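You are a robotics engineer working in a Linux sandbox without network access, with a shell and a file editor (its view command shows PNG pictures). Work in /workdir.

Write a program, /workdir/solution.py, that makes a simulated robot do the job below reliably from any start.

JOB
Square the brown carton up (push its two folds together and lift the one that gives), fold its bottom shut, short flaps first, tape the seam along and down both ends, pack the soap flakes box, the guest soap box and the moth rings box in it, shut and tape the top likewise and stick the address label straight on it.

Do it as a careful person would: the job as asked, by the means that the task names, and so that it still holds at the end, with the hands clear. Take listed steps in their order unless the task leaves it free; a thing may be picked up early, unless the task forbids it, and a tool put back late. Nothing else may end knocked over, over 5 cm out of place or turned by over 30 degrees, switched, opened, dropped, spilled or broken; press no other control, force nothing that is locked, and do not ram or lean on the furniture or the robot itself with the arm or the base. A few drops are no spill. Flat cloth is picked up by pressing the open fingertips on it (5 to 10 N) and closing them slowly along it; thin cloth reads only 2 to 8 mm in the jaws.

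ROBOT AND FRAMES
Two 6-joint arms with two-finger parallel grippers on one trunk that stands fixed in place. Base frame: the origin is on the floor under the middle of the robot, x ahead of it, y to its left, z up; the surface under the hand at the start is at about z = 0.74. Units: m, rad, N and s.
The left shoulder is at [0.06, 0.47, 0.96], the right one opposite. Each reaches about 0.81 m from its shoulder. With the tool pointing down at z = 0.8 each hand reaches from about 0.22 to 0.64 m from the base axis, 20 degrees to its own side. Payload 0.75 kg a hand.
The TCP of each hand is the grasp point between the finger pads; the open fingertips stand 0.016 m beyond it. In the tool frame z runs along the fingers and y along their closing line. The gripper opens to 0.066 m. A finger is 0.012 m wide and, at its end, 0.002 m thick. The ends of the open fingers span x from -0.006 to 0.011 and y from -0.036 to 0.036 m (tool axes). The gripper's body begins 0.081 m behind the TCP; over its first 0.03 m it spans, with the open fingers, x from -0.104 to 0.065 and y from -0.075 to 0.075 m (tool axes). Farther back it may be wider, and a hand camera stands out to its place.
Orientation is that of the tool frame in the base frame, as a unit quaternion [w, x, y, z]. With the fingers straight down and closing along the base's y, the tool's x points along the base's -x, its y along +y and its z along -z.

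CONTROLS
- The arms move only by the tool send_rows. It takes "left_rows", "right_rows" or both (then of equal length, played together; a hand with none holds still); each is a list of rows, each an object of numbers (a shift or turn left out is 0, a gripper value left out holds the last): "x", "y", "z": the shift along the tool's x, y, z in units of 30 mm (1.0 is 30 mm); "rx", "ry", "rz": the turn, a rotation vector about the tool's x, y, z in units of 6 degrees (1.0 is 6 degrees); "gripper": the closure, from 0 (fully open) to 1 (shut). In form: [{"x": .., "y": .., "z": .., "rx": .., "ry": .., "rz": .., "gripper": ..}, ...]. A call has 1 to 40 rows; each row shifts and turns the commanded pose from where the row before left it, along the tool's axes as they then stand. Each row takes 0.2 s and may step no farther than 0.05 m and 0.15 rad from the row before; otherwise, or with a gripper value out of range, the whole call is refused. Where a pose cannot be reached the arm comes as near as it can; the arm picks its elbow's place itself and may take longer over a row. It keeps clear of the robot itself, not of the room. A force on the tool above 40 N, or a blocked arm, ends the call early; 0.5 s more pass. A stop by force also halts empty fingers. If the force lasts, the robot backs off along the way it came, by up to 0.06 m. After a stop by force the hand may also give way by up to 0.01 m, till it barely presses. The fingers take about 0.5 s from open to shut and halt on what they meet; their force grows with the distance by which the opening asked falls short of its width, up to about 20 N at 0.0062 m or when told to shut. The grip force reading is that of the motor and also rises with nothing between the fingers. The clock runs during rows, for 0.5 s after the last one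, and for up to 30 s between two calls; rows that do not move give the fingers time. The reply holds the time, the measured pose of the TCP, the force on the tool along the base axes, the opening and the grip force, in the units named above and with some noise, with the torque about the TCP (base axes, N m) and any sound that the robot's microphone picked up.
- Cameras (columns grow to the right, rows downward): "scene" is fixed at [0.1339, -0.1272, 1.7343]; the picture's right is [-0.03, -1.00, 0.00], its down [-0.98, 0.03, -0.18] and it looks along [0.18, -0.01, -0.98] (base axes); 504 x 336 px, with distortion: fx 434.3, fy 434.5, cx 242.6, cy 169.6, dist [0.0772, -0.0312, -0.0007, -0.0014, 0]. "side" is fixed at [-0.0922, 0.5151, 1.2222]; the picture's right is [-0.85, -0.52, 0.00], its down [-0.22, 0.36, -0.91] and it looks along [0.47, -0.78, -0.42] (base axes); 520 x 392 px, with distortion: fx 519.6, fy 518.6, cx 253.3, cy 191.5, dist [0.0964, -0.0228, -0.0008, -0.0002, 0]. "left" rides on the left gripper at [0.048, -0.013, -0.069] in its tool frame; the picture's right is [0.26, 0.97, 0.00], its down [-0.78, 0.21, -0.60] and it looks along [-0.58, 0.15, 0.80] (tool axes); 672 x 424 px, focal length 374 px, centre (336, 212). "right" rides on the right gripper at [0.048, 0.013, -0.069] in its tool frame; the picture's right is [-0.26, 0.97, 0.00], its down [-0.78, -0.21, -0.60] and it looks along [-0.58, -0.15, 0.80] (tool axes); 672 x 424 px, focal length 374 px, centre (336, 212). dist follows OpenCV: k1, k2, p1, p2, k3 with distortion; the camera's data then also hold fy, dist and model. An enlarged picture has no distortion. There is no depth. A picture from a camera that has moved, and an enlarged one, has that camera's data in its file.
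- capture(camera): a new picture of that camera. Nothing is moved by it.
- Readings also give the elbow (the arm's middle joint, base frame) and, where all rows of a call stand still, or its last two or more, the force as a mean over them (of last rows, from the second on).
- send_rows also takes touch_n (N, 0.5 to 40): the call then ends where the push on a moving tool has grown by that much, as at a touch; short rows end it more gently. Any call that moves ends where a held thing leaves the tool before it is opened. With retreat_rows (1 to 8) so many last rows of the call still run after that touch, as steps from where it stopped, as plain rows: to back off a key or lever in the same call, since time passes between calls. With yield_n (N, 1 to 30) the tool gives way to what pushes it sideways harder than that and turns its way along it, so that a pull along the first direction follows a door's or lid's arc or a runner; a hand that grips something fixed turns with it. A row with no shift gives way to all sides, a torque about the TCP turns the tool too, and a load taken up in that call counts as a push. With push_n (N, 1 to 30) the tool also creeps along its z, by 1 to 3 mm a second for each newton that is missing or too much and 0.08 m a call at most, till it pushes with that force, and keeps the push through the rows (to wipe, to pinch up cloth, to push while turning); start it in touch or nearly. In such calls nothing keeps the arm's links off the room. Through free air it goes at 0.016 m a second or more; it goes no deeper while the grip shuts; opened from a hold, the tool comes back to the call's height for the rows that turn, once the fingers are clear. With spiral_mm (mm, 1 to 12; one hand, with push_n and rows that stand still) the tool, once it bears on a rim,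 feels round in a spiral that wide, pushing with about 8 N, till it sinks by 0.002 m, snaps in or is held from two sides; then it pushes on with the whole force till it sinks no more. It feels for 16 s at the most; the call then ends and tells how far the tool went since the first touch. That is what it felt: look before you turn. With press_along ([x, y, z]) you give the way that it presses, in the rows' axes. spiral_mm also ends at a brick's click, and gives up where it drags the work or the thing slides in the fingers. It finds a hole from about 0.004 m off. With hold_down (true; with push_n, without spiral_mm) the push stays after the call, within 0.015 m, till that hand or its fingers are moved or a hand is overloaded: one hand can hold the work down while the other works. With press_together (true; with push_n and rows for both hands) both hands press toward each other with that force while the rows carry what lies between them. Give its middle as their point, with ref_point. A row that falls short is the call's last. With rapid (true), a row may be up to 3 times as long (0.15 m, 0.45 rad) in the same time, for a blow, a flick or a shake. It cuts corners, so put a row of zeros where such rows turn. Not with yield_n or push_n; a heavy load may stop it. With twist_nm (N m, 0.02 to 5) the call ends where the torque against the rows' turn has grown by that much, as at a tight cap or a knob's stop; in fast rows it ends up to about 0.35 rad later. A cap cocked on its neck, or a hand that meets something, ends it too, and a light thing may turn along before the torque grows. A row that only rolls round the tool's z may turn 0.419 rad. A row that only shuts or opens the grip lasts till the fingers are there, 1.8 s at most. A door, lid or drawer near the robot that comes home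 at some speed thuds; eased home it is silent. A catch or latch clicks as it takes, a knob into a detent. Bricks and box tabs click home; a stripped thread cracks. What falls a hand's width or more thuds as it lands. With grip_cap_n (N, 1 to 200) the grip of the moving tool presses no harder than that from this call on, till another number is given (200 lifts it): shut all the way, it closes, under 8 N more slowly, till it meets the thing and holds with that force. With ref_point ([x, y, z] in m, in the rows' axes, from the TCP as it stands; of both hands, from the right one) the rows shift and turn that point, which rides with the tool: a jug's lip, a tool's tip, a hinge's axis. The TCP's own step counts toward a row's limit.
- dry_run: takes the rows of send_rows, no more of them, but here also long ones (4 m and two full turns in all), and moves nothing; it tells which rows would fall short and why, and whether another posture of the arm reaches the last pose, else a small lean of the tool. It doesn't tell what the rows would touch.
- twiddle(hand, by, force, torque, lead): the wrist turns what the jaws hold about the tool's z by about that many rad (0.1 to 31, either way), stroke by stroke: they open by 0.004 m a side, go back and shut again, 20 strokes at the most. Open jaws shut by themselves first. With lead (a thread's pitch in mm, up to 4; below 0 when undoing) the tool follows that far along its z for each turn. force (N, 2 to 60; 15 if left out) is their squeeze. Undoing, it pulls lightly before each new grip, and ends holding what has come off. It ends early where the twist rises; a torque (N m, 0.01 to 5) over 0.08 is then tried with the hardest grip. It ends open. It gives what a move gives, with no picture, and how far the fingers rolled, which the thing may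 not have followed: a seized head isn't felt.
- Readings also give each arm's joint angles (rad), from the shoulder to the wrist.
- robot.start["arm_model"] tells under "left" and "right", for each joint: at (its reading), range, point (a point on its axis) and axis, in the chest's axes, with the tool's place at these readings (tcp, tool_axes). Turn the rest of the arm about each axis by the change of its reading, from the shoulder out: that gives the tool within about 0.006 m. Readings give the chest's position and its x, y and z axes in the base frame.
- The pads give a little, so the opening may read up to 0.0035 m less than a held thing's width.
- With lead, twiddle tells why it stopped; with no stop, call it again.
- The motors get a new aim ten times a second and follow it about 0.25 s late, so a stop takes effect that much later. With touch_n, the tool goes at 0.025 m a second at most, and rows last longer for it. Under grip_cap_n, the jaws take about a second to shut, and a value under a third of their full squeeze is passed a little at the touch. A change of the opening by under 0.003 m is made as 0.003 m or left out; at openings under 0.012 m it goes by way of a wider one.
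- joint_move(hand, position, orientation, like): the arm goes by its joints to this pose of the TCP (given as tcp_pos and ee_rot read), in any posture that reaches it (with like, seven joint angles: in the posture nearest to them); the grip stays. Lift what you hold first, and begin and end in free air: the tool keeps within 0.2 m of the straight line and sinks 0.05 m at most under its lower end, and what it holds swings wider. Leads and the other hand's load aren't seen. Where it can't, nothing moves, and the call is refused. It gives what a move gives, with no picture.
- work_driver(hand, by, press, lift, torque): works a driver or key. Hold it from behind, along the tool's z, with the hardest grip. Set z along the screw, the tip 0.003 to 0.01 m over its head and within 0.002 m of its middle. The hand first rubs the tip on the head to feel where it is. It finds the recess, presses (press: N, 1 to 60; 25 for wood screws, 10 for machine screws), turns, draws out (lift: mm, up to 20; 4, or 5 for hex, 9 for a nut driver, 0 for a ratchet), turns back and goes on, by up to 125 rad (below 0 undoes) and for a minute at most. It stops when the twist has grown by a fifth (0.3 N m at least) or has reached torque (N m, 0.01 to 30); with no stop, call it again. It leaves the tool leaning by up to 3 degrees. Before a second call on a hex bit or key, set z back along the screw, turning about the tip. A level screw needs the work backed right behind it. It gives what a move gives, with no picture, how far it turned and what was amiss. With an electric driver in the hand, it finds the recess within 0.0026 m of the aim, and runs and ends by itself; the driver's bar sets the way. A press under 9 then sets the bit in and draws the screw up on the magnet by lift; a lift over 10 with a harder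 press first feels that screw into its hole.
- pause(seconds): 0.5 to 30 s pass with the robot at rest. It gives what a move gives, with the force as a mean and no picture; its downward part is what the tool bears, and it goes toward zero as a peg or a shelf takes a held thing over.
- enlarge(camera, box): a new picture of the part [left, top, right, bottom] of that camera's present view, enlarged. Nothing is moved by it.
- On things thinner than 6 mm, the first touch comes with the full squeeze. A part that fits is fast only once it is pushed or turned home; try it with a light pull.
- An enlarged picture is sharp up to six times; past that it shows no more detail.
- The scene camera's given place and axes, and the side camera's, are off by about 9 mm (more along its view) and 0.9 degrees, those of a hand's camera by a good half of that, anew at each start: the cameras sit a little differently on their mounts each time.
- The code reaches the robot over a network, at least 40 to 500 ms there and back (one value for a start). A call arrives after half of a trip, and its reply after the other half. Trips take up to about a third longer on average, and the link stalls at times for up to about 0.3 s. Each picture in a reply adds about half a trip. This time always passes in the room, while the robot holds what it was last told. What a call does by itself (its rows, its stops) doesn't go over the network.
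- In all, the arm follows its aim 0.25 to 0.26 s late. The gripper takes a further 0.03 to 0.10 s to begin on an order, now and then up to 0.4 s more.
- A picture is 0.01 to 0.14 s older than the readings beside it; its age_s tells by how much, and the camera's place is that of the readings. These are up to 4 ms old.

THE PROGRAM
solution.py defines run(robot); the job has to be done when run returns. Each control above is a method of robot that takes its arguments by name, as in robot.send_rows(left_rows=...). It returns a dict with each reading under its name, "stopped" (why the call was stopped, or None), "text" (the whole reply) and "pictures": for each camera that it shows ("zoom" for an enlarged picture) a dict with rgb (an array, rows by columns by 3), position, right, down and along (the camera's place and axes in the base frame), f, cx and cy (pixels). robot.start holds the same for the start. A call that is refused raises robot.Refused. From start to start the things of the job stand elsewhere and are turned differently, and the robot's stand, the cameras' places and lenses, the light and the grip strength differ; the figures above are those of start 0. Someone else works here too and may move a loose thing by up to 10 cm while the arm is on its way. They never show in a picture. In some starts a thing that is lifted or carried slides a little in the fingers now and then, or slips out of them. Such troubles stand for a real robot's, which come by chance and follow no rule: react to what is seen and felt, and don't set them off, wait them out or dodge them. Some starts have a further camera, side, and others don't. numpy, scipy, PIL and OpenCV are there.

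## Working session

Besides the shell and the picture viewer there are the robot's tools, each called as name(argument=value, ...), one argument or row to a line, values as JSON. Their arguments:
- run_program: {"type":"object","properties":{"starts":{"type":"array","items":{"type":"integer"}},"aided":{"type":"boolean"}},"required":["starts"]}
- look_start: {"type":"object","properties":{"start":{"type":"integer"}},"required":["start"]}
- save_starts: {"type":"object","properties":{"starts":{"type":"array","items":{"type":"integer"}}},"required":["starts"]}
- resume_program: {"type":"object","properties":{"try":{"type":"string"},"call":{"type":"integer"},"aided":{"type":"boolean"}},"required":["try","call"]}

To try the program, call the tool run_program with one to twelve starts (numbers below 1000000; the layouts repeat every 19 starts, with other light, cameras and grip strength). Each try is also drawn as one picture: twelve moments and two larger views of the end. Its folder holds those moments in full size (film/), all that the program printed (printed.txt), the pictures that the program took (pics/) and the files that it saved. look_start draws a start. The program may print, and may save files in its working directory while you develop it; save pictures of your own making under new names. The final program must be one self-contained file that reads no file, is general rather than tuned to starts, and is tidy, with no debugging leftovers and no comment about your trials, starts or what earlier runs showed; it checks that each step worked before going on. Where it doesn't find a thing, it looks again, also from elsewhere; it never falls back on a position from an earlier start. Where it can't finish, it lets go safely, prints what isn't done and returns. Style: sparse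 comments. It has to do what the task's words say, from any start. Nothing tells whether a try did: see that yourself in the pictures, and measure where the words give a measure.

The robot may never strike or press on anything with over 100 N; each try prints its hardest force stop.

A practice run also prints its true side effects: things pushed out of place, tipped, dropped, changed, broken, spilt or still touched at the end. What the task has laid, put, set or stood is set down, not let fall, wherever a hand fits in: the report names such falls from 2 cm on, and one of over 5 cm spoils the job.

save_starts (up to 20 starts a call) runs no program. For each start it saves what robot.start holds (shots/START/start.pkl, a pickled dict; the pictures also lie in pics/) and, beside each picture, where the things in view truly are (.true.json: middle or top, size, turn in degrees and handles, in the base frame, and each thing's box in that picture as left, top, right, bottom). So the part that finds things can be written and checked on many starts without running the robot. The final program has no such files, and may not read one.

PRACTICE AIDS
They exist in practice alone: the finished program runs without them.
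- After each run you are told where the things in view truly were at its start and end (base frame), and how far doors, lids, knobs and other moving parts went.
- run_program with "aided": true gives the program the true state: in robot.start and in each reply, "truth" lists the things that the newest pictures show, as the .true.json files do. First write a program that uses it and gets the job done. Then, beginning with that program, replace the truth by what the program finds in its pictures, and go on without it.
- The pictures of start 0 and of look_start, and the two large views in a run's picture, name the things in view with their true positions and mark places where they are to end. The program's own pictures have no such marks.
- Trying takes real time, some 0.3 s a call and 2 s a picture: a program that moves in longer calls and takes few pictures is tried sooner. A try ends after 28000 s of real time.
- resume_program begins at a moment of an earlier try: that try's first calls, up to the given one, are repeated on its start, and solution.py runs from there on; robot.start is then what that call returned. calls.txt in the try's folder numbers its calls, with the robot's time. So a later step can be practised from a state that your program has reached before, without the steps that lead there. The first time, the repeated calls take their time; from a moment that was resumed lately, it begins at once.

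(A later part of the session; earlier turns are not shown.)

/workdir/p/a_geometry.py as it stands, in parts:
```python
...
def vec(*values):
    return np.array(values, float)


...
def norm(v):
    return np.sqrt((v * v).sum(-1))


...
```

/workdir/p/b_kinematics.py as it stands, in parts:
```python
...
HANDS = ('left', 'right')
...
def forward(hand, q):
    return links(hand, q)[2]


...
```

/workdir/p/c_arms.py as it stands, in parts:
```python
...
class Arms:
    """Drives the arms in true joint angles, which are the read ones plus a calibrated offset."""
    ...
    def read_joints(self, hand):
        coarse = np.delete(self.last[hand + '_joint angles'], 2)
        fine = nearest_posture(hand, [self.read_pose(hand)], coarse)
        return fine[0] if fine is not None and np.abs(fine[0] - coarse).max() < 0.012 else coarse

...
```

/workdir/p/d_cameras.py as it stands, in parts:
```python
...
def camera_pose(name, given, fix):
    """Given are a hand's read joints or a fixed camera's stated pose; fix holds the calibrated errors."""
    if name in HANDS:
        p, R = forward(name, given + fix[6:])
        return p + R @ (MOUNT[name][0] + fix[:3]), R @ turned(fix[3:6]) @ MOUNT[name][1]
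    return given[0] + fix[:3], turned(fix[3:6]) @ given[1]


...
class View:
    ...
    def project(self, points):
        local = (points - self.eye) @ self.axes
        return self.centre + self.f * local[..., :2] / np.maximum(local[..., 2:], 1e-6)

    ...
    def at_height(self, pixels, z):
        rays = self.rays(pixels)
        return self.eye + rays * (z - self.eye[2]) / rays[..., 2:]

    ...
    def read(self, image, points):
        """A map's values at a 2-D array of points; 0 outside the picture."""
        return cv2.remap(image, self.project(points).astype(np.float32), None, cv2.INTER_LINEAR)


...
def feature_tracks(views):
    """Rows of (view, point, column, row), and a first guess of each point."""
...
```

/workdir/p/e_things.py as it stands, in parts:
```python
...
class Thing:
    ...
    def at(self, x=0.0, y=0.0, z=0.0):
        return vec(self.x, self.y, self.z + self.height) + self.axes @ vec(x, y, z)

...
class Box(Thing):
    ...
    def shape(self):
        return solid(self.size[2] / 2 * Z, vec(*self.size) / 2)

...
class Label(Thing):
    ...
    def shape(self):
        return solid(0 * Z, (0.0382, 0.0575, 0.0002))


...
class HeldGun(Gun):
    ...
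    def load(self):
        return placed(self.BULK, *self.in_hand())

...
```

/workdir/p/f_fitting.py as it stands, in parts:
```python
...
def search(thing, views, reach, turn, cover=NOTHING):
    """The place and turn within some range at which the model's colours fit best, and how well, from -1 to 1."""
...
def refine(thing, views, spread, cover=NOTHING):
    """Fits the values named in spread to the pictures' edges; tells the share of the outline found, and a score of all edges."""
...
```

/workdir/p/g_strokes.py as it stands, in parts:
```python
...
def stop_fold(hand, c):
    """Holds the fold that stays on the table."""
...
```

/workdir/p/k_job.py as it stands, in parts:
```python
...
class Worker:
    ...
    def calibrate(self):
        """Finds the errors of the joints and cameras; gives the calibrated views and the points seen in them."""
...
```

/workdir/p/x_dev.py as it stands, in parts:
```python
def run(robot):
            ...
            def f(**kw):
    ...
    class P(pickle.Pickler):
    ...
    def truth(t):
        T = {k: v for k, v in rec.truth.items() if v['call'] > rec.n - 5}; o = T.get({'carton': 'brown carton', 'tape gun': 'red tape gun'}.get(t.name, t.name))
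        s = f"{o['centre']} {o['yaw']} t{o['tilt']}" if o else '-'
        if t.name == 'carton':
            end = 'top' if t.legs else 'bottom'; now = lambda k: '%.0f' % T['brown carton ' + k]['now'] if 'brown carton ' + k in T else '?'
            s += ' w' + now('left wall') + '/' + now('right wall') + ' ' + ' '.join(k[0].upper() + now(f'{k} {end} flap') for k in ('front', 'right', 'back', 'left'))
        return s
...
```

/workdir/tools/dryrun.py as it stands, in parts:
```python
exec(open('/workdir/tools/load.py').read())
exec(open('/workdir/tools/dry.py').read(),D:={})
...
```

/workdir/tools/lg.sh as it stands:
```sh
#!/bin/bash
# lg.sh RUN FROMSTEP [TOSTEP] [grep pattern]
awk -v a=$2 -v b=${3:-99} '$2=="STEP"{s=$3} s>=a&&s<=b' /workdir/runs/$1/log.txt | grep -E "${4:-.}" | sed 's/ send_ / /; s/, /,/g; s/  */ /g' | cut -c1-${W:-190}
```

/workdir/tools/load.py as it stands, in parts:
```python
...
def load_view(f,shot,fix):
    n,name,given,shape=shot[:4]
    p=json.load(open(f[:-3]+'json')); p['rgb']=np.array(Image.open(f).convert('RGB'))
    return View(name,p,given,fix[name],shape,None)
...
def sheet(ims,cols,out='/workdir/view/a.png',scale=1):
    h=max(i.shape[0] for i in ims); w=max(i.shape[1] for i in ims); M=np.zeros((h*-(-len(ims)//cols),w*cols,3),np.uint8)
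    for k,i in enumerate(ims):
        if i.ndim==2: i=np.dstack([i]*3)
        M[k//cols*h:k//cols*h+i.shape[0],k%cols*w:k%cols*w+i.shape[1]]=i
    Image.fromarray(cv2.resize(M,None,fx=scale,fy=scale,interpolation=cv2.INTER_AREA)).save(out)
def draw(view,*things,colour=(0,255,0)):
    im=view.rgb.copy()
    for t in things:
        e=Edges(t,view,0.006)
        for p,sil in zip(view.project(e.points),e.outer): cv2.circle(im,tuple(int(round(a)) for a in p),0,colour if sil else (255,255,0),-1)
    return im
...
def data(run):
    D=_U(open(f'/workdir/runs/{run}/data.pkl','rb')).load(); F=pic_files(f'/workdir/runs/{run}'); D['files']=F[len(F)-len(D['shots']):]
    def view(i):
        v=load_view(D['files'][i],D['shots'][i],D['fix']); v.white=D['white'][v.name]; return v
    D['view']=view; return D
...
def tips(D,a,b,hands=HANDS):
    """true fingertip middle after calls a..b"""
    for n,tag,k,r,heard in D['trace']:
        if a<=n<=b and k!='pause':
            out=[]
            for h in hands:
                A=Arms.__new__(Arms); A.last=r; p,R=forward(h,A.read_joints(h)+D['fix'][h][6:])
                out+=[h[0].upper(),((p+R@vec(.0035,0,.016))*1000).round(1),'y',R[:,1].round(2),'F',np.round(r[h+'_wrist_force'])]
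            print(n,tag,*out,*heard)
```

```bash
cd /workdir && cat > /tmp/g.py <<'E'
exec(open('/workdir/tools/load.py').read())
def rel(run,a,b,k):
    D=data(run); c=D['looks'][k][3]; print(run,'z',round(c.z,4), 'truth z', D['looks'][k][5]['brown carton']['centre'])
    for n,tag,kk,r,heard in D['trace']:
        if a<=n<=b and kk!='pause':
            out=[]
            for h in HANDS:
                A=Arms.__new__(Arms); A.last=r; p,R=forward(h,A.read_joints(h)+D['fix'][h][6:])
                t=[((p+R@vec(-.001,s*.034,.016)-c.at())@c.axes*1000).round(1) for s in(-1,1)]
                out+=[h[0].upper(),*t,'F',np.round(r[h+'_wrist_force'])]
            print(n,tag[-8:],*out)
rel('076_start5',176,178,11); rel('076_start5',160,162,9); rel('076_start3',160,162,9); rel('076_start3',176,181,11)
import re
for run in ('076_start0','076_start1','076_start9','076_start12','076_start14'):
    L=open(f'/workdir/runs/{run}/log.txt').read()
    n=int(re.search(r'(\d+) +stop_fold.down',L)[1]); k=int(re.findall(r'LOOK#(\d+)',L[:L.index('stop_fold.down')])[-1]); rel(run,n+1,n+5,k)
E
OMP_NUM_THREADS=1 python /tmp/g.py | sed 's/  */ /g; s/\[ /[/g' | tail -70
```

```text
076_start5 z 0.7427 truth z [0.313, -0.03, 0.742]
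176 ide.down L [-115.8 -32.7 8. ] [-115.9 35.3 8.7] F [-4. 5. 4.] R [269. 35.1 9.2] [268.7 -32.9 9.2] F [-4. -2. 5.]
177 de.clamp L [-103.5 -33.9 6.5] [-103.4 34.1 6.9] F [-5. 4. 2.] R [254.8 36.5 9.1] [254.7 -31.5 8.7] F [-4. -2. 4.]
178 slide.go L [-104.8 -21.2 8.9] [-105.5 46.8 9. ] F [-5. 4. 4.] R [252.2 55.3 10. ] [253.2 -12.7 9.5] F [-5. -1. 3.]
076_start5 z 0.7427 truth z [0.295, -0.076, 0.742]
160 ide.down L [-114.4 -34.4 7.4] [-114.1 33.6 7.4] F [-2. 5. 3.] R [267.5 34.1 9.8] [267.8 -33.9 9.4] F [-0. -1. 2.]
161 de.clamp L [-103.3 -34.6 6.1] [-103.3 33.4 5.9] F [-4. 9. 2.] R [256.1 35.2 9.7] [256.1 -32.8 9.1] F [2. 0. 1.]
162 slide.go L [-146.9 33.6 5.8] [-131.4 99.8 5.8] F [3. -4. -2.] R [219.8 19.9 9.1] [204.6 -46.4 8.7] F [6. 2. -6.]
076_start3 z 0.7388 truth z [0.313, -0.057, 0.742]
160 ide.down L [-114.4 -33.5 7.4] [-114.6 34.5 7.7] F [-3. 4. 3.] R [268.8 35.2 9.1] [268.9 -32.8 8.7] F [-3. -1. 4.]
161 de.clamp L [-103.6 -32.4 8.2] [-103.2 35.6 8.5] F [-4. 10. 7.] R [258.3 36.5 8.6] [258.1 -31.5 7.9] F [-2. -5. 4.]
162 slide.go L [-127.9 5.2 9.8] [-117.7 72.4 10.2] F [-7. 6. 8.] R [235.9 17.8 9. ] [225.5 -49.4 8.4] F [6. -3. -4.]
076_start3 z 0.7388 truth z [0.327, -0.032, 0.742]
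176 old.down L [-109.8 -31.8 2.7] [-109.6 36.2 3.3] F [-4. 9. 6.] R [267.1 34. 7.8] [267.1 -34. 7.6] F [-1. -1. 3.]
177 .squeeze L [-109. -30.4 2.8] [-108.6 37.5 3. ] F [-9. 21. 12.] R [253.6 39.1 5. ] [253. -28.9 4.4] F [-5. -18. 3.]
178 .squeeze L [-109.7 -30.1 2.9] [-109. 37.9 3. ] F [-4. 19. 14.] R [252.8 38.4 20.7] [251.9 -29.6 20.4] F [5. -16. -7.]
179 .squeeze L [-110.1 -30.1 2.6] [-109. 37.9 2.6] F [0. 18. 16.] R [250.3 35.1 51.4] [248.9 -32.9 51.2] F [3. -18. -5.]
180 .squeeze L [-110.2 -30.3 3.5] [-109.4 37.7 4.3] F [5. 14. 12.] R [245.7 35.9 75.7] [244.6 -32.1 76.2] F [4. -27. -2.]
181 .upright L [-106.8 -28.7 9.5] [-107.1 39.3 9.5] F [0. -3. 0.] R [137.6 39.3 143. ] [137.2 -28.7 142. ] F [2. 3. 6.]
076_start0 z 0.7412 truth z [0.318, -0.091, 0.742]
208 .squeeze L [-110.9 -33.5 3.1] [-110.8 34.5 3.5] F [-8. 19. 5.] R [251.1 39.2 6.7] [250.5 -28.8 5.6] F [-5. -12. 3.]
209 .squeeze L [-110.7 -30.5 3.4] [-110.8 37.5 3.4] F [-8. 24. 8.] R [250.6 36.4 21. ] [250.6 -31.6 20.3] F [5. -13. -6.]
210 .squeeze L [-110.5 -30.1 3.3] [-110.9 37.9 3.3] F [-8. 28. 12.] R [248.3 33.6 49.5] [248.1 -34.4 49.5] F [0. -18. -5.]
211 .squeeze L [-107.4 -28.2 3. ] [-107.7 39.8 3.1] F [6. 11. 8.] R [234.7 32.5 78.9] [234.6 -35.5 79.4] F [-1. -13. -1.]
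212 .upright L [-108.4 -28.1 9.7] [-109.1 39.9 10.1] F [1. 4. 5.] R [103.6 38.4 155.9] [104.1 -29.5 153.5] F [-6. -10. 22.]
076_start1 z 0.7386 truth z [0.358, -0.025, 0.742]
242 .squeeze L [-111.8 -30.4 2.7] [-111. 37.6 2.7] F [-8. 19. 9.] R [254.2 42.9 9.6] [253.3 -25. 7.9] F [-5. -21. 13.]
243 .squeeze L [-111.7 -29.8 2.1] [-111. 38.2 2. ] F [-8. 24. 10.] R [253. 35.3 15.6] [253.1 -32.7 16. ] F [6. -16. -7.]
244 .squeeze L [-111.5 -29.6 2. ] [-111. 38.4 1.9] F [-3. 23. 13.] R [247. 31.7 51.1] [247.1 -36.3 51.3] F [4. -14. -3.]
245 .squeeze L [-110. -29.4 1.7] [-109.6 38.6 2.1] F [6. 16. 10.] R [236.6 32.6 77.6] [236.6 -35.4 77.8] F [-0. -18. 2.]
246 .upright L [-109.6 -26.6 7.1] [-110. 41.3 8.1] F [1. 8. 6.] R [105.6 40.8 157.4] [105.8 -27.2 155. ] F [-2. -9. 17.]
076_start9 z 0.7419 truth z [0.323, -0.096, 0.742]
225 .squeeze L [-111.8 -29.5 2. ] [-111. 38.5 2.1] F [-5. 17. 7.] R [253.7 43.1 8.6] [252.8 -24.9 7.1] F [-4. -17. 10.]
226 .squeeze L [-112.1 -29.1 0.6] [-112. 38.9 0.8] F [-8. 27. 12.] R [251.5 33.9 19.3] [251.7 -34.1 18.7] F [4. -15. -7.]
227 .squeeze L [-110.2 -28.7 0.5] [-110.3 39.3 0.8] F [-2. 21. 14.] R [246.8 33.1 51.2] [247.4 -34.9 51.2] F [-1. -16. -3.]
228 .squeeze L [-108.6 -28.8 0.9] [-108.9 39.2 1.3] F [4. 15. 9.] R [235.6 35.8 79.4] [236.1 -32.2 79.1] F [2. -17. 2.]
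229 .upright L [-108.6 -27.5 7. ] [-109.3 40.5 8. ] F [-1. 9. 9.] R [105.2 41.2 155.9] [105.6 -26.8 153.7] F [-2. -7. 20.]
076_start12 z 0.7397 truth z [0.361, -0.028, 0.742]
189 .squeeze L [-111.1 -31.3 2.8] [-110.6 36.7 2.8] F [-8. 16. 7.] R [253.1 41.6 8.2] [252.4 -26.4 6.9] F [-6. -15. 8.]
190 .squeeze L [-111.3 -30.7 2.9] [-111. 37.3 2.7] F [-9. 23. 10.] R [252.3 35.9 18.3] [252.1 -32.1 18.1] F [6. -13. -6.]
191 .squeeze L [-111.2 -30.3 2.6] [-110.8 37.7 2.7] F [-5. 22. 12.] R [249.9 33.6 48.5] [249.7 -34.4 48.9] F [2. -19. -4.]
192 .squeeze L [-108.2 -29.6 2.8] [-107.5 38.4 3.4] F [5. 12. 9.] R [236.3 31.2 77.9] [236.1 -36.8 78.3] F [-2. -14. -1.]
193 .upright L [-108.9 -27.3 9.2] [-109.4 40.7 9.8] F [3. 4. 4.] R [106.4 40.4 153.9] [106.4 -27.6 152. ] F [-5. -9. 16.]
076_start14 z 0.7411 truth z [0.412, -0.025, 0.742]
177 .squeeze L [-111.2 -32.4 1. ] [-110.7 35.6 1.1] F [-10. 16. 5.] R [251.7 41.5 8.3] [251.6 -26.5 6.7] F [-7. -11. 5.]
178 .squeeze L [-111.2 -30.1 0.8] [-110.9 37.9 0.9] F [-9. 18. 6.] R [251.5 34.5 18.1] [251.5 -33.5 18. ] F [7. -8. -6.]
179 .squeeze L [-110.5 -29.8 0.9] [-110.7 38.2 0.8] F [-7. 21. 7.] R [249.3 32.1 47.9] [249.9 -35.9 48.4] F [-1. -14. -5.]
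180 .squeeze L [-107.9 -29.2 0.7] [-107.6 38.7 1.4] F [4. 8. -2.] R [234.1 33.6 80.4] [234.3 -34.4 80.4] F [1. -11. -1.]
181 .upright L [-109.1 -29.4 7.5] [-109.1 38.6 8.2] F [2. 2. 2.] R [107.6 41.4 155.3] [107.8 -26.5 153.2] F [-3. -8. 15.]
```

```bash
cd /workdir && W=200 tools/lg.sh 076_start14 11 11 'LOOK|NOTE|pinch|READY' | head -24; for r in 0 14 1 9 12 3 5 7; do echo -n "$r: "; grep -h LOOK runs/076_start$r/log.txt | awk '{for(i=1;i<=NF;i++) if($i=="share" && $(i+1)<0.7) printf "%s %s %s; ", $2,$3,$(i+1)}'; echo; done
```

```text
573 READY carry left {'twist': -18,'tilt': 7,'sign': -1} 15 carry right {'twist': -18,'tilt': 7,'sign': -1} 15
575 LOOK#60 carton 349,1,-89.7 w91 n-20 r-26 f-22 l-25 -> 349,0,-89.9 w91 n-20 r-26 f-22 l-25 share 0.79 s | T [0.426,0.005,0.79] -89.0 t90 w90/90 F-22 R-26 B-20 L-26
584 LOOK#61 carton 350,-4,-93.0 w91 n-20 r-26 f-22 l-25 -> 349,-3,-93.3 w91 n-20 r-26 f-22 l-25 share 0.78 s | T [0.426,-0.003,0.79] -93.0 t90 w90/90 F-22 R-26 B-20 L-26
586 READY hold_short left {'sign': 1} 15 span_shorts right {} 15
590 LOOK#62 carton 349,-3,-93.3 w91 n-20 r-26 f-22 l-25 -> 349,-4,-93.1 w90 n-20 r-25 f-22 l-26 share 0.80 slr | T [0.426,-0.003,0.79] -93.0 t90 w90/90 F-22 R-26 B-20 L-26
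596 to pinch_long L[3,-3,-4] w50.7
597 to pinch_long L[7,-4,-2] w50.7
598 to pinch_long joint L[8,-3,-4] w50.7
599 to pinch_long L[6,-4,-4] w50.7
599 READY pinch_long left {'sign': 1} 15
602 LOOK#63 carton 349,-4,-93.1 w90 n-20 r90 f-22 l90 -> 351,-9,-93.7 w90 n-20 r92 f-22 l89 share 0.77 sr | T [0.428,-0.009,0.79] -93.0 t90 w90/90 F-22 R75 B-20 L90
603 pinch_long.near L[-3,3,4] w50.7
604 pinch_long.around L[-4,5,3] w50.7
605 pinch_long.around L[-4,6,3] w2.7
606 pinch_long.fold L[-17,12,27] w27.5
607 pinch_long.back L[10,-4,0] w7.8
608 pinch_long.back L[0,0,-1] w29.9
609 pinch_long.away L[6,-1,-6] w29.6
611 READY hold_long left {'sign': 1} 15
615 LOOK#64 carton 351,-9,-93.7 w90 n36 r92 f-22 l89 -> 363,-22,-102.8 w87 n34 r93 f-23 l90 share 0.71 slr | T [0.438,-0.036,0.79] -102.0 t90 w92/? F-22 R46 B3 L92
615 NOTE hold_long.near the left hand cannot reach where it has to go; trying again
629 READY watch left {'side': 0,'steep': 48,'flip': 1} 15 watch right {'side': 0,'steep': 48,'flip': 1} 15
633 LOOK#65 carton 363,-21,-102.5 w88 n35 r92 f-24 l91 -> 363,-22,-102.7 w87 n32 r88 f-23 l88 share 0.61 slr | T [0.438,-0.036,0.79] -102.0 t90 w92/92 F-22 R46 B3 L87
635 READY hold_short left {'sign': 1} 15 span_shorts right {} 15
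0: LOOK#18 carton 0.65; LOOK#21 carton 0.54; LOOK#45 carton 0.63; LOOK#46 carton 0.67; LOOK#49 soap 0.64; LOOK#54 carton 0.69; LOOK#57 moth 0.60; LOOK#59 carton 0.67; 
14: LOOK#17 carton 0.65; LOOK#25 tape 0.61; LOOK#50 carton 0.65; LOOK#59 moth 0.53; LOOK#65 carton 0.61; LOOK#75 tape 0.65; LOOK#86 label 0.62; LOOK#91 address 0.62; 
1: LOOK#1 soap 0.00; LOOK#24 carton 0.66; LOOK#32 tape 0.69; 
9: LOOK#4 moth 0.00; LOOK#22 carton 0.66; LOOK#23 carton 0.65; 
12: LOOK#1 soap 0.68; LOOK#2 soap 0.66; LOOK#3 moth 0.65; LOOK#7 guest 0.62; LOOK#8 guest 0.51; LOOK#15 carton 0.66; LOOK#16 carton 0.58; LOOK#19 carton 0.61; LOOK#21 carton 0.56; LOOK#27 tape 0.63; LOOK#33 moth 0.50; LOOK#34 moth 0.69; 
3: 
5: 
7: LOOK#15 carton 0.65; LOOK#16 carton 0.62; 
```

```bash
cd /workdir && cat > /tmp/g.py <<'E'
exec(open('/workdir/tools/load.py').read())
ims=[]
for run,ks in (('076_start12',(3,4,33,34)),('076_start1',(1,)),('076_start9',(4,))):
    D=data(run)
    for k in ks:
        n,tag,b,a,fit,T,sh=D['looks'][k]; print(run,k,tag,fit[0].name,fit[1],fit[2],sh)
        for i in fit[2]:
            v=D['view'](i); im=draw(v,fit[0]); im[v.covered]=im[v.covered]//2+np.uint8([0,0,60])
            ims.append(cv2.resize(im,None,fx=400/max(im.shape[:2]),fy=400/max(im.shape[:2])))
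sheet(ims,4)
E
OMP_NUM_THREADS=1 python /tmp/g.py | tail -20; W=170 tools/lg.sh 076_start1 1 1 'LOOK|NOTE|SEEK' | head -6;  W=170 tools/lg.sh 076_start9 1 1 'LOOK|NOTE|SEEK' | sed -n 4,8p
```

```text
076_start12 3 to park_box moth rings box 0.6458333333333334 [38, 39] [38, 39]
076_start12 4 park_box.near moth rings box 0.6976744186046512 [40, 41] [40, 41]
076_start12 33 to park_box moth rings box 0.5 [130, 131] [130, 131]
076_start12 34 park_box.near moth rings box 0.6875 [132, 133] [132, 133]
076_start1 1 park_box.near soap flakes box 0.0 [36, 37] [34, 35, 36, 37]
076_start9 4 park_box.near moth rings box 0.0 [42, 43] [40, 41, 42, 43]
91 LOOK#0 soap flakes box 460,98,-90.7 -> 460,97,-91.1 share 0.81 sl | T [0.466,0.095,0.77] -91.0 t0
98 LOOK#1 soap flakes box 460,97,-91.1 -> 445,115,-88.5 share 0.00 slsl | T [0.374,0.075,0.77] -90.0 t0
98 NOTE park_box.near the soap flakes box is not to be seen; trying again
122 LOOK#2 carton 420,-165,-106.6 w2 n0 r0 f0 l0 -> 419,-167,-106.4 w2 n0 r0 f0 l0 share 0.96 slr | T [0.424,-0.168,0.742] -107.0 t0 w2/2 F0 R-0 B0 L0
127 LOOK#3 soap flakes box 368,78,-90.1 -> 367,77,-90.4 share 0.93 slr | T [0.374,0.075,0.77] -90.0 t0
132 LOOK#4 soap flakes box 367,77,-90.4 -> 366,77,-89.7 share 0.90 slr | T [0.374,0.075,0.77] -90.0 t0
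113 LOOK#3 moth rings box 228,113,-26.7 -> 228,114,-25.3 share 0.80 sl | T [0.225,0.115,0.771] -115.0 t0
120 LOOK#4 moth rings box 228,114,-25.3 -> 236,132,-22.6 share 0.00 slsl | T [0.249,0.02,0.771] -112.0 t0
120 NOTE park_box.near the moth rings box is not to be seen; trying again
143 LOOK#5 carton 347,-135,-94.0 w2 n0 r0 f0 l0 -> 350,-134,-94.1 w2 n0 r0 f0 l0 share 0.98 slr | T [0.349,-0.131,0.742] -93.0 t0 w2/2 F0 R-0 B0 L0
148 LOOK#6 moth rings box 250,18,-23.8 -> 250,18,-22.3 share 0.91 slr | T [0.249,0.02,0.771] -112.0 t0
```

View /workdir/view/a.png

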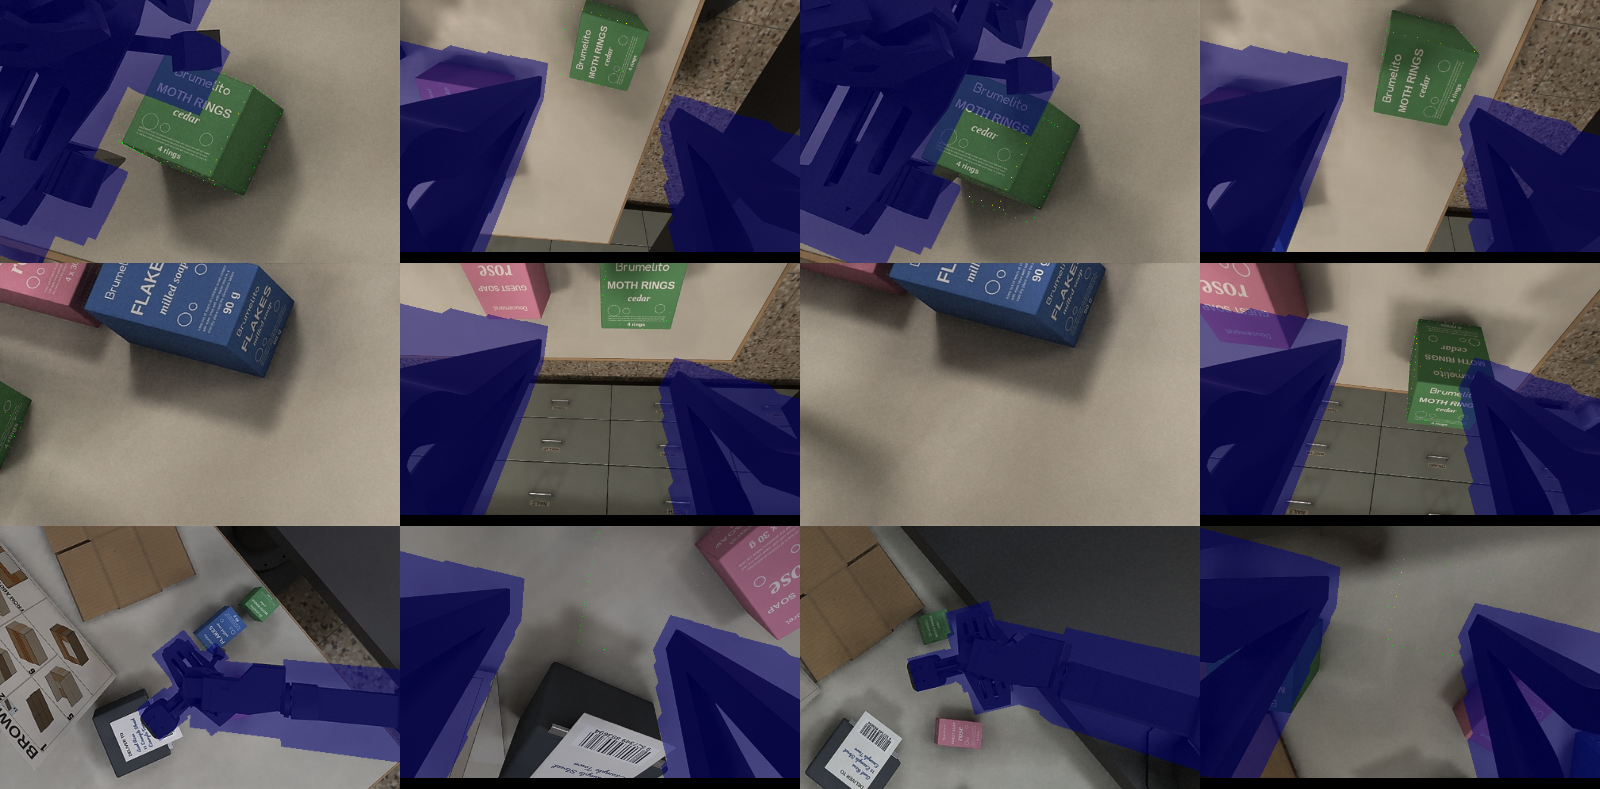

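```bash
cd /workdir && cat > /tmp/g.py <<'E'
exec(open('/workdir/tools/load.py').read())
for run in sys.argv[1:]:
    D=data(run); R={}
    for k,(n,tag,b,a,fit,T,sh) in enumerate(D['looks'][:45]):
        if fit[1]<0.6 or isinstance(a,(Gun,Label)): continue
        t=T.get(a.name if isinstance(a,Box) else 'brown carton' if a.lying else 'brown carton inside top')
        if not t or t['call']<n-5: continue
        for i in fit[2]:
            v=D['view'](i); f=refine(a,[v],dict(x=.008,y=.008,yaw=3),fit[4])
            if f.share>0.55: R.setdefault((isinstance(a,Box),v.name),[]).append(1000*(f.thing.at()[:2]-t['centre'][:2]))
    print(run[4:],'z',round(a.z,4),' | '.join(f"{'B' if b else 'C'}{n[0]} {np.median(v,0).round(1)}+-{np.std(v,0).round(0)}" for (b,n),v in sorted(R.items()) if len(v)>2))
    for n,tag,kk,r,heard in D['trace']:
        if tag=='span_shorts.span' and kk!='pause':
            L=[l for l in D['looks'] if l[0]>n][0]; c=L[3]; P=[l for l in D['looks'] if l[0]<n][-1][3]; A=Arms.__new__(Arms); A.last=r; p,Q=forward('right',A.read_joints('right')+D['fix']['right'][6:])
            print('   span',((p+Q@vec(.0035,0,.016)-c.at())@c.axes*1000).round(1),'carton moved',((c.at()-P.at())@c.axes*1000).round(1)[:2],[round(L[5][f"brown carton {s} {'top' if c.legs else 'bottom'} flap"]['now']) for s in('left','right')])
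E
(OMP_NUM_THREADS=1 python /tmp/g.py 076_start{0,9,12,3} > /tmp/o1 2>&1 &  OMP_NUM_THREADS=1 python /tmp/g.py 076_start{1,14,5,7} > /tmp/o2 2>&1; wait; cat /tmp/o1 /tmp/o2 | sed 's/  */ /g; s/\[ /[/g'| tail -40); sed -n 144,232p p/d_cameras.py
```

```text
start0 z 0.7412 Cl [14.2 -3.4]+-[2. 1.] | Cr [13.6 1.4]+-[2. 1.] | Cs [11.2 0.5]+-[1. 1.] | Bl [10.7 -0.3]+-[1. 1.] | Bs [10.9 0.1]+-[1. 1.]
 span [9.2 35.8 -4.5] carton moved [-7.5 -0.9] [90, 93]
 span [-1.2 31.8 -3.9] carton moved [-0.5 1.6] [91, 92]
start9 z 0.7419 Cl [1.2 -4.3]+-[4. 2.] | Cr [0.6 -2.7]+-[2. 2.] | Cs [0.1 -3.6]+-[1. 1.] | Bl [3.2 -2.9]+-[2. 1.]
 span [2.4 35.3 -1.7] carton moved [-4.2 -0.3] [92, 92]
start12 z 0.7397 Cl [-7.3 -6.2]+-[1. 1.] | Cr [-7.1 -4.2]+-[2. 1.] | Cs [-2. -3.1]+-[1. 0.] | Bl [-7. -1.]+-[1. 3.] | Bs [-1.2 -3.3]+-[0. 1.]
 span [10.3 35.2 -5.1] carton moved [-7.7 0.7] [89, 91]
start3 z 0.7388 Cl [-0.3 -1.4]+-[2. 1.] | Cr [0. 0.4]+-[1. 1.] | Cs [-0.4 0.9]+-[1. 0.] | Bl [-1.3 1.2]+-[1. 0.] | Bs [-1.2 1.4]+-[0. 0.]
start1 z 0.7386 Cl [-5.3 1.7]+-[1. 2.] | Cr [-7.2 -0. ]+-[1. 1.] | Cs [-5. 2.5]+-[1. 1.] | Bl [-5.7 1.8]+-[1. 1.] | Bs [-5.8 2.4]+-[0. 0.]
 span [5.8 35.9 -1.5] carton moved [-6.9 -0.3] [92, 92]
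start14 z 0.7411 Cl [1.1 -5.4]+-[1. 1.] | Cr [0.7 -3.4]+-[2. 1.] | Cs [-0.3 -3.5]+-[1. 1.] | Bl [2.5 -3.6]+-[1. 0.] | Bs [3. -4.1]+-[1. 1.]
 span [5.6 36.3 -2.2] carton moved [-6.7 -1.3] [91, 91]
 span [-9.2 32.3 -1.1] carton moved [4.9 2.5] [90, 75]
 span [-4.4 35. -1.2] carton moved [0.8 0. ] [90, 83]
start5 z 0.7427 Cl [-5. -2.2]+-[0. 0.] | Cr [-6.8 -2.9]+-[0. 1.] | Cs [-5.6 -0.4]+-[0. 0.] | Bl [-2.7 -0.7]+-[2. 2.] | Bs [-3.6 -0.5]+-[2. 1.]
start7 z 0.7421 Cl [2.3 -3. ]+-[0. 0.] | Cr [4.4 -1.7]+-[2. 1.] | Cs [2.4 -1.5]+-[1. 1.] | Bl [4.4 -2. ]+-[1. 0.] | Bs [4.9 -1.3]+-[1. 0.]
def calibrate(views):
    """Bundle adjustment of the joint offsets and camera errors. Returns them, the points, and the inliers per camera."""
    seen, points = feature_tracks(views)
    if len(points) < 50:
        raise Trouble('too little texture in view to calibrate the arms')
    view_of, point_of = seen[:, 0].astype(int), seen[:, 1].astype(int)
    spread = {name: [0.004] * 3 + [0.008] * 3 + [0.05] * 6 if name in HANDS else [0.012] * 3 + [0.02] * 3
              for name in sorted({view.name for view in views})}
    edges = np.cumsum([0] + [len(s) for s in spread.values()])
    span = {name: slice(a, b) for name, a, b in zip(spread, edges, edges[1:])}
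    prior, fix = np.concatenate(list(spread.values())) ** -2., np.zeros(edges[-1])
    target = np.array([(row[2:] - views[i].centre) / views[i].f for i, row in zip(view_of, seen)])
    scale = np.array([min(view.f, 700) for view in views])[view_of]
    for step in range(40):
        eyes, axes, change = [], [], np.zeros((len(views), 6, len(fix)))
        for i, view in enumerate(views):
            own = fix[span[view.name]]
            eye, R = camera_pose(view.name, view.given, own)
            eyes.append(eye)
            axes.append(R)
            for k, nudge in enumerate(1e-4 * np.eye(len(own)), span[view.name].start):
                eye2, R2 = camera_pose(view.name, view.given, own + nudge)
                change[i, :, k] = np.r_[eye2 - eye, turn_of(R2 @ R.T)] / 1e-4
        R, ray = np.array(axes)[view_of], points[point_of] - np.array(eyes)[view_of]
        local = np.einsum('ni,nij->nj', ray, R)
        flat = local[:, :2] / local[:, 2:]
        error = norm(flat - target) * scale
        weight = scale * (1 + (error / max(0.9, 30 * 0.8 ** step)) ** 2) ** (-0.5 if step < 22 else -1)
        by_point = (R[:, :, :2] - R[:, :, 2:] * flat[:, None]).transpose(0, 2, 1) * (weight / local[:, 2])[:, None, None]
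        by_fix = np.concatenate([-by_point, cross(by_point, ray[:, None])], 2) @ change[view_of]
        both = np.concatenate([by_point, by_fix, ((target - flat) * weight[:, None])[..., None]], 2)
        sums = np.zeros((len(points), 3, both.shape[2]))
        np.add.at(sums, point_of, by_point.transpose(0, 2, 1) @ both)
        reduced = np.linalg.solve(sums[..., :3] + 100 * np.eye(3), sums[..., 3:])
        stacked = both[..., 3:].reshape(-1, len(fix) + 1)
        system = (stacked.T @ stacked - np.einsum('nik,nil->kl', sums[..., 3:], reduced))[:-1] / 16
        update = np.linalg.solve(system[:, :-1] + np.diag(prior), system[:, -1] - prior * fix)
        fix = fix + update
        points = points + reduced[..., -1] - reduced[..., :-1] @ update
    good = error < 1.5
    support = {name: sum(views[i].name == name for i in view_of[good]) for name in span}
    firm = np.bincount(point_of[good], minlength=len(points)) >= 3
    return {name: fix[part] for name, part in span.items()}, points[firm], support


class Eyes:
    """Takes pictures and hands them out as calibrated views."""

    def __init__(self, arms):
        self.arms = arms
        pictures = arms.robot.start['pictures']
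        self.fixed = {name: {key: value for key, value in picture.items() if key != 'rgb'} | {'shape': picture['rgb'].shape}
                      for name, picture in pictures.items() if name in ('scene', 'side')}
        self.fix = {name: np.zeros(12 if name in HANDS else 6) for name in (*HANDS, *self.fixed)}
        self.white = dict.fromkeys(self.fix)

    def stated(self, name):
        data = self.fixed[name]
        return np.array(data['position']), frame(np.array(data['along']), np.array(data['down']))

    def take(self, name, box=None):
        arms = self.arms
        if box is None:
            picture = arms.robot.capture(camera=name)['pictures'][name]
        else:
            picture = arms.robot.enlarge(camera=name, box=[int(round(side)) for side in box])['pictures']['zoom']
        given = arms.read_joints(name) if name in HANDS else self.stated(name)
        return View(name, picture, given, self.fix[name], joined(arms.shape(hand) for hand in HANDS), self.white[name])

    def quarters(self, name):
        height, width = self.fixed[name]['shape'][:2]
        return [self.take(name, vec(u, v, u + 0.54, v + 0.54) * [width, height, width, height])
                for u in (0, 0.46) for v in (0, 0.46)]

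    def around(self, name, points):
        """A fixed camera's picture, enlarged on some points; None if they are out of its sight."""
        data = self.fixed[name]
        eye, axes = camera_pose(name, self.stated(name), self.fix[name])
        local = (np.reshape(points, (-1, 3)) - eye) @ axes
        size = vec(*data['shape'][1::-1])
        pixels = data['f'] * local[:, :2] / local[:, 2:] + [data['cx'], data['cy']]
        low, high = np.maximum(pixels.min(0), 0), np.minimum(pixels.max(0), size)
        if local[:, 2].min() < 0.05 or (high - low).min() < 8:
            return None
        extent = size * np.clip(1.06 * ((high - low) / size).max(), 1 / 6, 0.98)
        corner = np.clip((low + high - extent) / 2, 0, size - extent)
        return self.take(name, [*corner, *(corner + extent)])
```

```bash
cd /workdir && sed -n 1,143p p/d_cameras.py
```

```text
# ---------------------------------------------------------------- cameras and their calibration

MOUNT = {hand: (vec(0.0478, SIDE[hand] * 0.0126, -0.0695),
                frame(vec(-0.5768, -SIDE[hand] * 0.1528, 0.8025), vec(-0.7757, -SIDE[hand] * 0.2055, -0.5967)))
         for hand in HANDS}


def looking(hand, eye, target, across):
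    """The tool pose that aims a hand's camera; across is roughly the picture's downward."""
    shift, axes = MOUNT[hand]
    R = frame(target - eye, across) @ axes.T
    return eye - R @ shift, R


def camera_pose(name, given, fix):
    """Given are a hand's read joints or a fixed camera's stated pose; fix holds the calibrated errors."""
    if name in HANDS:
        p, R = forward(name, given + fix[6:])
        return p + R @ (MOUNT[name][0] + fix[:3]), R @ turned(fix[3:6]) @ MOUNT[name][1]
    return given[0] + fix[:3], turned(fix[3:6]) @ given[1]


def tints(rgb):
    """Log ratios red : green and green : blue, and log brightness."""
    return np.log(rgb.astype(np.float32) + 4) @ np.float32([[1, 0, 1 / 3], [-1, 1, 1 / 3], [0, -1, 1 / 3]])


def table_tint(views):
    values = np.concatenate([tints(view.rgb[::6, ::6]).reshape(-1, 3) for view in views])
    return np.median(values[(np.abs(values[:, :2]).max(1) < 0.25) & (values[:, 2] > np.percentile(values[:, 2], 55))], 0)


class View:
    """An undistorted picture with its camera's pose and the robot's shape at that moment."""

    def __init__(self, name, picture, given, fix, robot_shape, white):
        self.name, self.given, self.robot_shape, self.white, self.maps = name, given, robot_shape, white, {}
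        self.rgb, self.f, self.centre = picture['rgb'], picture['f'], vec(picture['cx'], picture['cy']) - 0.5
        self.size = vec(*self.rgb.shape[1::-1])
        self.eye, self.axes = camera_pose(name, given, fix)

    def project(self, points):
        local = (points - self.eye) @ self.axes
        return self.centre + self.f * local[..., :2] / np.maximum(local[..., 2:], 1e-6)

    def rays(self, pixels):
        return unit(np.insert((pixels - self.centre) / self.f, 2, 1, axis=-1) @ self.axes.T)

    def at_height(self, pixels, z):
        rays = self.rays(pixels)
        return self.eye + rays * (z - self.eye[2]) / rays[..., 2:]

    def inside(self, pixels, border=2):
        return ((pixels > border) & (pixels < self.size - 1 - border)).all(-1)

    def tints(self):
        return cv2.GaussianBlur(tints(self.rgb), (0, 0), 0.8) - self.white

    def covered(self):
        mask = np.zeros(self.rgb.shape[:2], np.uint8)
        for points in corners(grown(self.robot_shape, 0.003)):
            depth = (points - self.eye) @ self.axes[:, 2]
            if depth.min() > 0.005:
                cv2.fillConvexPoly(mask, cv2.convexHull(self.project(points).astype(np.int32)), 1)
        return mask > 0

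    def share(self, colour):
        """How much each pixel looks like a colour, from -1 to 1; 0 where the robot is in the way."""
        if colour not in self.maps:
            hue, (weakest, strongest), (darkest, lightest) = np.float32(colour[:2]), colour[2], colour[3]
            tint, light = self.tints[..., :2], self.tints[..., 2]
            strength = np.clip(tint @ hue / (hue @ hue), weakest, strongest)[..., None]
            off = norm(tint - strength * hue) / (0.045 + 0.12 * norm(hue) * strength[..., 0])
            off += np.abs(light - np.clip(light, darkest, lightest)) / 0.08
            self.maps[colour] = np.where(self.covered, 0, 2 * np.exp(-0.5 * off ** 2) - 1).astype(np.float32)
        return self.maps[colour]

    def read(self, image, points):
        """A map's values at a 2-D array of points; 0 outside the picture."""
        return cv2.remap(image, self.project(points).astype(np.float32), None, cv2.INTER_LINEAR)


def features(view):
    grey = cv2.cvtColor(view.rgb, cv2.COLOR_RGB2GRAY)
    found, codes = cv2.SIFT_create(1200, contrastThreshold=0.02).detectAndCompute(grey, None)
    if len(found) < 12:
        return np.zeros((0, 2)), np.zeros((0, 128), np.float32)
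    return np.array([point.pt for point in found]) - 0.25, np.sqrt(codes / (codes.sum(1, keepdims=True) + 1e-6))


def matches(one, two, found_one, found_two):
    """Index pairs of features that two views share, on or above the table."""
    base = two.eye - one.eye
    if min(len(found_one[0]), len(found_two[0])) < 12 or norm(base) < 0.02:
        return []
    alike = found_one[1] @ found_two[1].T
    a, b = np.arange(len(alike)), alike.argmax(1)
    mutual, best = alike.argmax(0)[b] == a, alike[a, b]
    alike[a, b] = 0
    keep = mutual & (1 - best < 0.64 * (1 - alike.max(1)))
    a, b = a[keep], b[keep]
    u, v = one.rays(found_one[0][a]), two.rays(found_two[0][b])
    uv = (u * v).sum(1)
    s, t = (u @ base - uv * (v @ base)) / (1 - uv ** 2 + 1e-9), (uv * (u @ base) - v @ base) / (1 - uv ** 2 + 1e-9)
    P, Q = one.eye + s[:, None] * u, two.eye + t[:, None] * v
    keep = (np.minimum(s, t) > 0.12) & (norm(P - Q) < 0.1 * np.minimum(s, t) + 0.02) & (abs(P[:, 2] - 0.85) < 0.22)
    a, b = a[keep], b[keep]
    if len(a) < 12:
        return []
    _, good = cv2.findEssentialMat((found_one[0][a] - one.centre) / one.f, (found_two[0][b] - two.centre) / two.f,
                                   np.eye(3), cv2.RANSAC, 0.999, 1 / 374)
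    return [] if good is None or good.sum() < 12 else zip(a[good[:, 0] > 0], b[good[:, 0] > 0])


def feature_tracks(views):
    """Rows of (view, point, column, row), and a first guess of each point."""
    found, parent = [features(view) for view in views], {}

    def root(key):
        while parent.setdefault(key, key) != key:
            key = parent[key]
        return key

    for i, j in itertools.combinations(range(len(views)), 2):
        for a, b in matches(views[i], views[j], found[i], found[j]):
            parent[root((i, a))] = root((j, b))
    groups, seen, points = {}, [], []
    for key in list(parent):
        groups.setdefault(root(key), []).append(key)
    for group in groups.values():
        if len(group) >= 3 and len({i for i, _ in group}) == len(group):
            rays = np.array([views[i].rays(found[i][0][k]) for i, k in group])
            across = np.eye(3) - rays[:, :, None] * rays[:, None]
            point = np.linalg.solve(across.sum(0) + 1e-9 * np.eye(3),
                                    np.einsum('nij,nj->i', across, [views[i].eye for i, _ in group]))
            if 0.65 < point[2] < 1.1:
                seen += [(i, len(points), *found[i][0][k]) for i, k in group]
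                points.append(point)
    return np.array(seen).reshape(-1, 4), np.array(points)
```

```bash
cd /workdir && cat > /tmp/g.py <<'E'
exec(open('/workdir/tools/load.py').read())
ims=[]
for run in sys.argv[1:]:
    D=data(run); first=D['looks'][0][6][0]; V=[D['view'](i) for i in range(first)]
    W=[load_view(D['files'][i],D['shots'][i],{n:0*f for n,f in D['fix'].items()}) for i in range(first-2)]
    seen,pts=feature_tracks(W)
    vi,pi=seen[:,0].astype(int),seen[:,1].astype(int)
    res=[]
    for p in np.unique(pi):
        rows=seen[pi==p]; H=[r for r in rows if V[int(r[0])].name in HANDS]; S=[r for r in rows if V[int(r[0])].name=='scene']
        if len(H)<3 or not S: continue
        rays=np.array([V[int(r[0])].rays(r[2:]) for r in H]); A=np.eye(3)-rays[:,:,None]*rays[:,None]
        P=np.linalg.solve(A.sum(0),np.einsum('nij,nj->i',A,[V[int(r[0])].eye for r in H]))
        if max(norm(V[int(r[0])].project(P)-r[2:]) for r in H)>2: continue
        for r in S: res.append([*P,*(V[int(r[0])].at_height(r[2:],P[2])-P)[:2]*1000])
    res=np.array(res); ok=norm(res[:,3:])<10; res=res[ok]
    print(run,len(V),'scene fix',D['fix']['scene'].round(4),'n',len(res),(~ok).sum())
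    for name,m in (('leaflet',(res[:,0]>.55)&(res[:,1]<.1)),('left',res[:,1]>=.1),('mid',(res[:,0]<=.55)&(res[:,1]<.1))):
        if m.any(): print('   ',name,m.sum(),res[m,:3].mean(0),np.median(res[m,3:],0),res[m,3:].std(0))
E
(OMP_NUM_THREADS=1 python /tmp/g.py 076_start12 076_start0 > /tmp/o1 2>&1 &  OMP_NUM_THREADS=1 python /tmp/g.py 076_start{1,14} > /tmp/o2 2>&1; wait; cat /tmp/o1 /tmp/o2 | sed 's/  */ /g; s/\[ /[/g'| tail -40)
```

```text
076_start12 32 scene fix [0.002 -0.007 0.013 -0.021 -0.018 -0.002] n 120 0
 leaflet 104 [0.718 -0.102 0.921] [-0.235 0.11 ] [1.941 1.7 ]
 left 13 [0.493 0.168 0.803] [4.766 -2.441] [1.257 1.061]
 mid 3 [0.44 0.099 0.804] [5.028 -0.63 ] [1.256 0.275]
076_start0 32 scene fix [0.007 -0. -0.005 0.002 -0.014 0.017] n 104 0
 leaflet 55 [0.602 -0.203 0.866] [0.053 -0.015] [1.121 0.853]
 left 6 [0.498 0.107 0.817] [-0.206 -0.307] [0.422 0.113]
 mid 43 [0.399 0.027 0.807] [-0.218 0.246] [0.466 0.633]
076_start1 32 scene fix [-0.003 -0.003 0.006 -0.007 0.009 0.007] n 82 0
 leaflet 61 [0.699 -0.12 0.935] [-0.558 0.146] [1.604 1.484]
 left 21 [0.591 0.137 0.811] [1.288 -0.673] [1.108 1.099]
076_start14 32 scene fix [-0.005 -0.001 0.009 -0.003 -0.003 -0.011] n 111 1
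 leaflet 74 [0.713 -0.134 0.867] [-0.172 0.256] [1.444 1.057]
 left 30 [0.497 0.158 0.808] [0.068 -0.397] [0.319 0.473]
 mid 7 [0.478 -0.119 0.762] [0.398 -0.154] [1.08 1.095]
```

```bash
cd /workdir && cat > /tmp/g.py <<'E'
exec(open('/workdir/tools/load.py').read())
from scipy.optimize import least_squares
for run in sys.argv[1:]:
    D=data(run); first=D['looks'][0][6][0]; V=[D['view'](i) for i in range(first)]
    W=[load_view(D['files'][i],D['shots'][i],{n:0*f for n,f in D['fix'].items()}) for i in range(first-2)]
    seen,pts=feature_tracks(W)
    vi,pi=seen[:,0].astype(int),seen[:,1].astype(int)
    obs=[]
    for p in np.unique(pi):
        rows=seen[pi==p]; H=[r for r in rows if V[int(r[0])].name in HANDS]; S=[r for r in rows if V[int(r[0])].name=='scene']
        if len(H)<3 or not S: continue
        rays=np.array([V[int(r[0])].rays(r[2:]) for r in H]); A=np.eye(3)-rays[:,:,None]*rays[:,None]
        P=np.linalg.solve(A.sum(0),np.einsum('nij,nj->i',A,[V[int(r[0])].eye for r in H]))
        if max(norm(V[int(r[0])].project(P)-r[2:]) for r in H)>2: continue
        for r in S: v=V[int(r[0])]; obs.append([*P,*((r[2:]-v.centre)/v.f)]); given=v.given
    obs=np.array(obs); leaf=(obs[:,0]>.55)&(obs[:,1]<.1)
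    def res(x):
        eye,R=camera_pose('scene',given,x[:6]); l=(obs[:,:3]-eye)@R; return (l[:,:2]/l[:,2:]*(1+(x[6] if len(x)>6 else 0))-obs[:,3:])*950
    for n,w in ((6,1),(7,1),(6,.3)):
        x=least_squares(lambda x:np.r_[(res(x)*np.where(leaf,w,1)[:,None]).ravel(),x[:3]/.012,x[3:6]/.02],np.zeros(n),loss='soft_l1').x; r=res(x)
        print(run,n,w,x.round(4),'leaf',r[leaf].mean(0),r[leaf].std(0),'other',r[~leaf].mean(0),r[~leaf].std(0))
    print(calibrate(W)[2])
E
(OMP_NUM_THREADS=1 python /tmp/g.py 076_start12  > /tmp/o1 2>&1 &  OMP_NUM_THREADS=1 python /tmp/g.py 076_start1 > /tmp/o2 2>&1; wait; cat /tmp/o1 /tmp/o2 | sed 's/  */ /g; s/\[ /[/g'| tail -40)
```

```text
076_start12 6 1 [-0.025 -0.012 0.018 -0.018 -0.04 0.002] leaf [0.098 -0.121] [1.112 1.439] other [-0.229 -0.332] [0.912 0.574]
076_start12 7 1 [-0.003 -0.008 -0.014 -0.021 -0.029 0.002 -0.038] leaf [0.019 -0.093] [1.129 1.378] other [0.083 -0.334] [0.852 0.538]
076_start12 6 0.3 [-0.013 -0.013 0.021 -0.017 -0.028 0.003] leaf [0.128 -0.014] [1.185 1.5 ] other [0.064 -0.092] [0.83 0.542]
{'left': 1121, 'right': 653, 'scene': 159, 'side': 75}
076_start1 6 1 [0. -0.004 0.01 -0.006 0.015 0.009] leaf [-0.113 -0.116] [1.762 1.573] other [0.238 -0.012] [1.352 0.959]
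076_start1 7 1 [-0. -0.004 0.012 -0.006 0.014 0.009 0.002] leaf [-0.116 -0.117] [1.763 1.572] other [0.249 -0.003] [1.344 0.96 ]
076_start1 6 0.3 [-0. -0.004 0.01 -0.006 0.014 0.009] leaf [-0.255 -0.131] [1.76 1.584] other [0.217 -0.007] [1.332 0.965]
{'left': 953, 'right': 845, 'scene': 103, 'side': 82}
```

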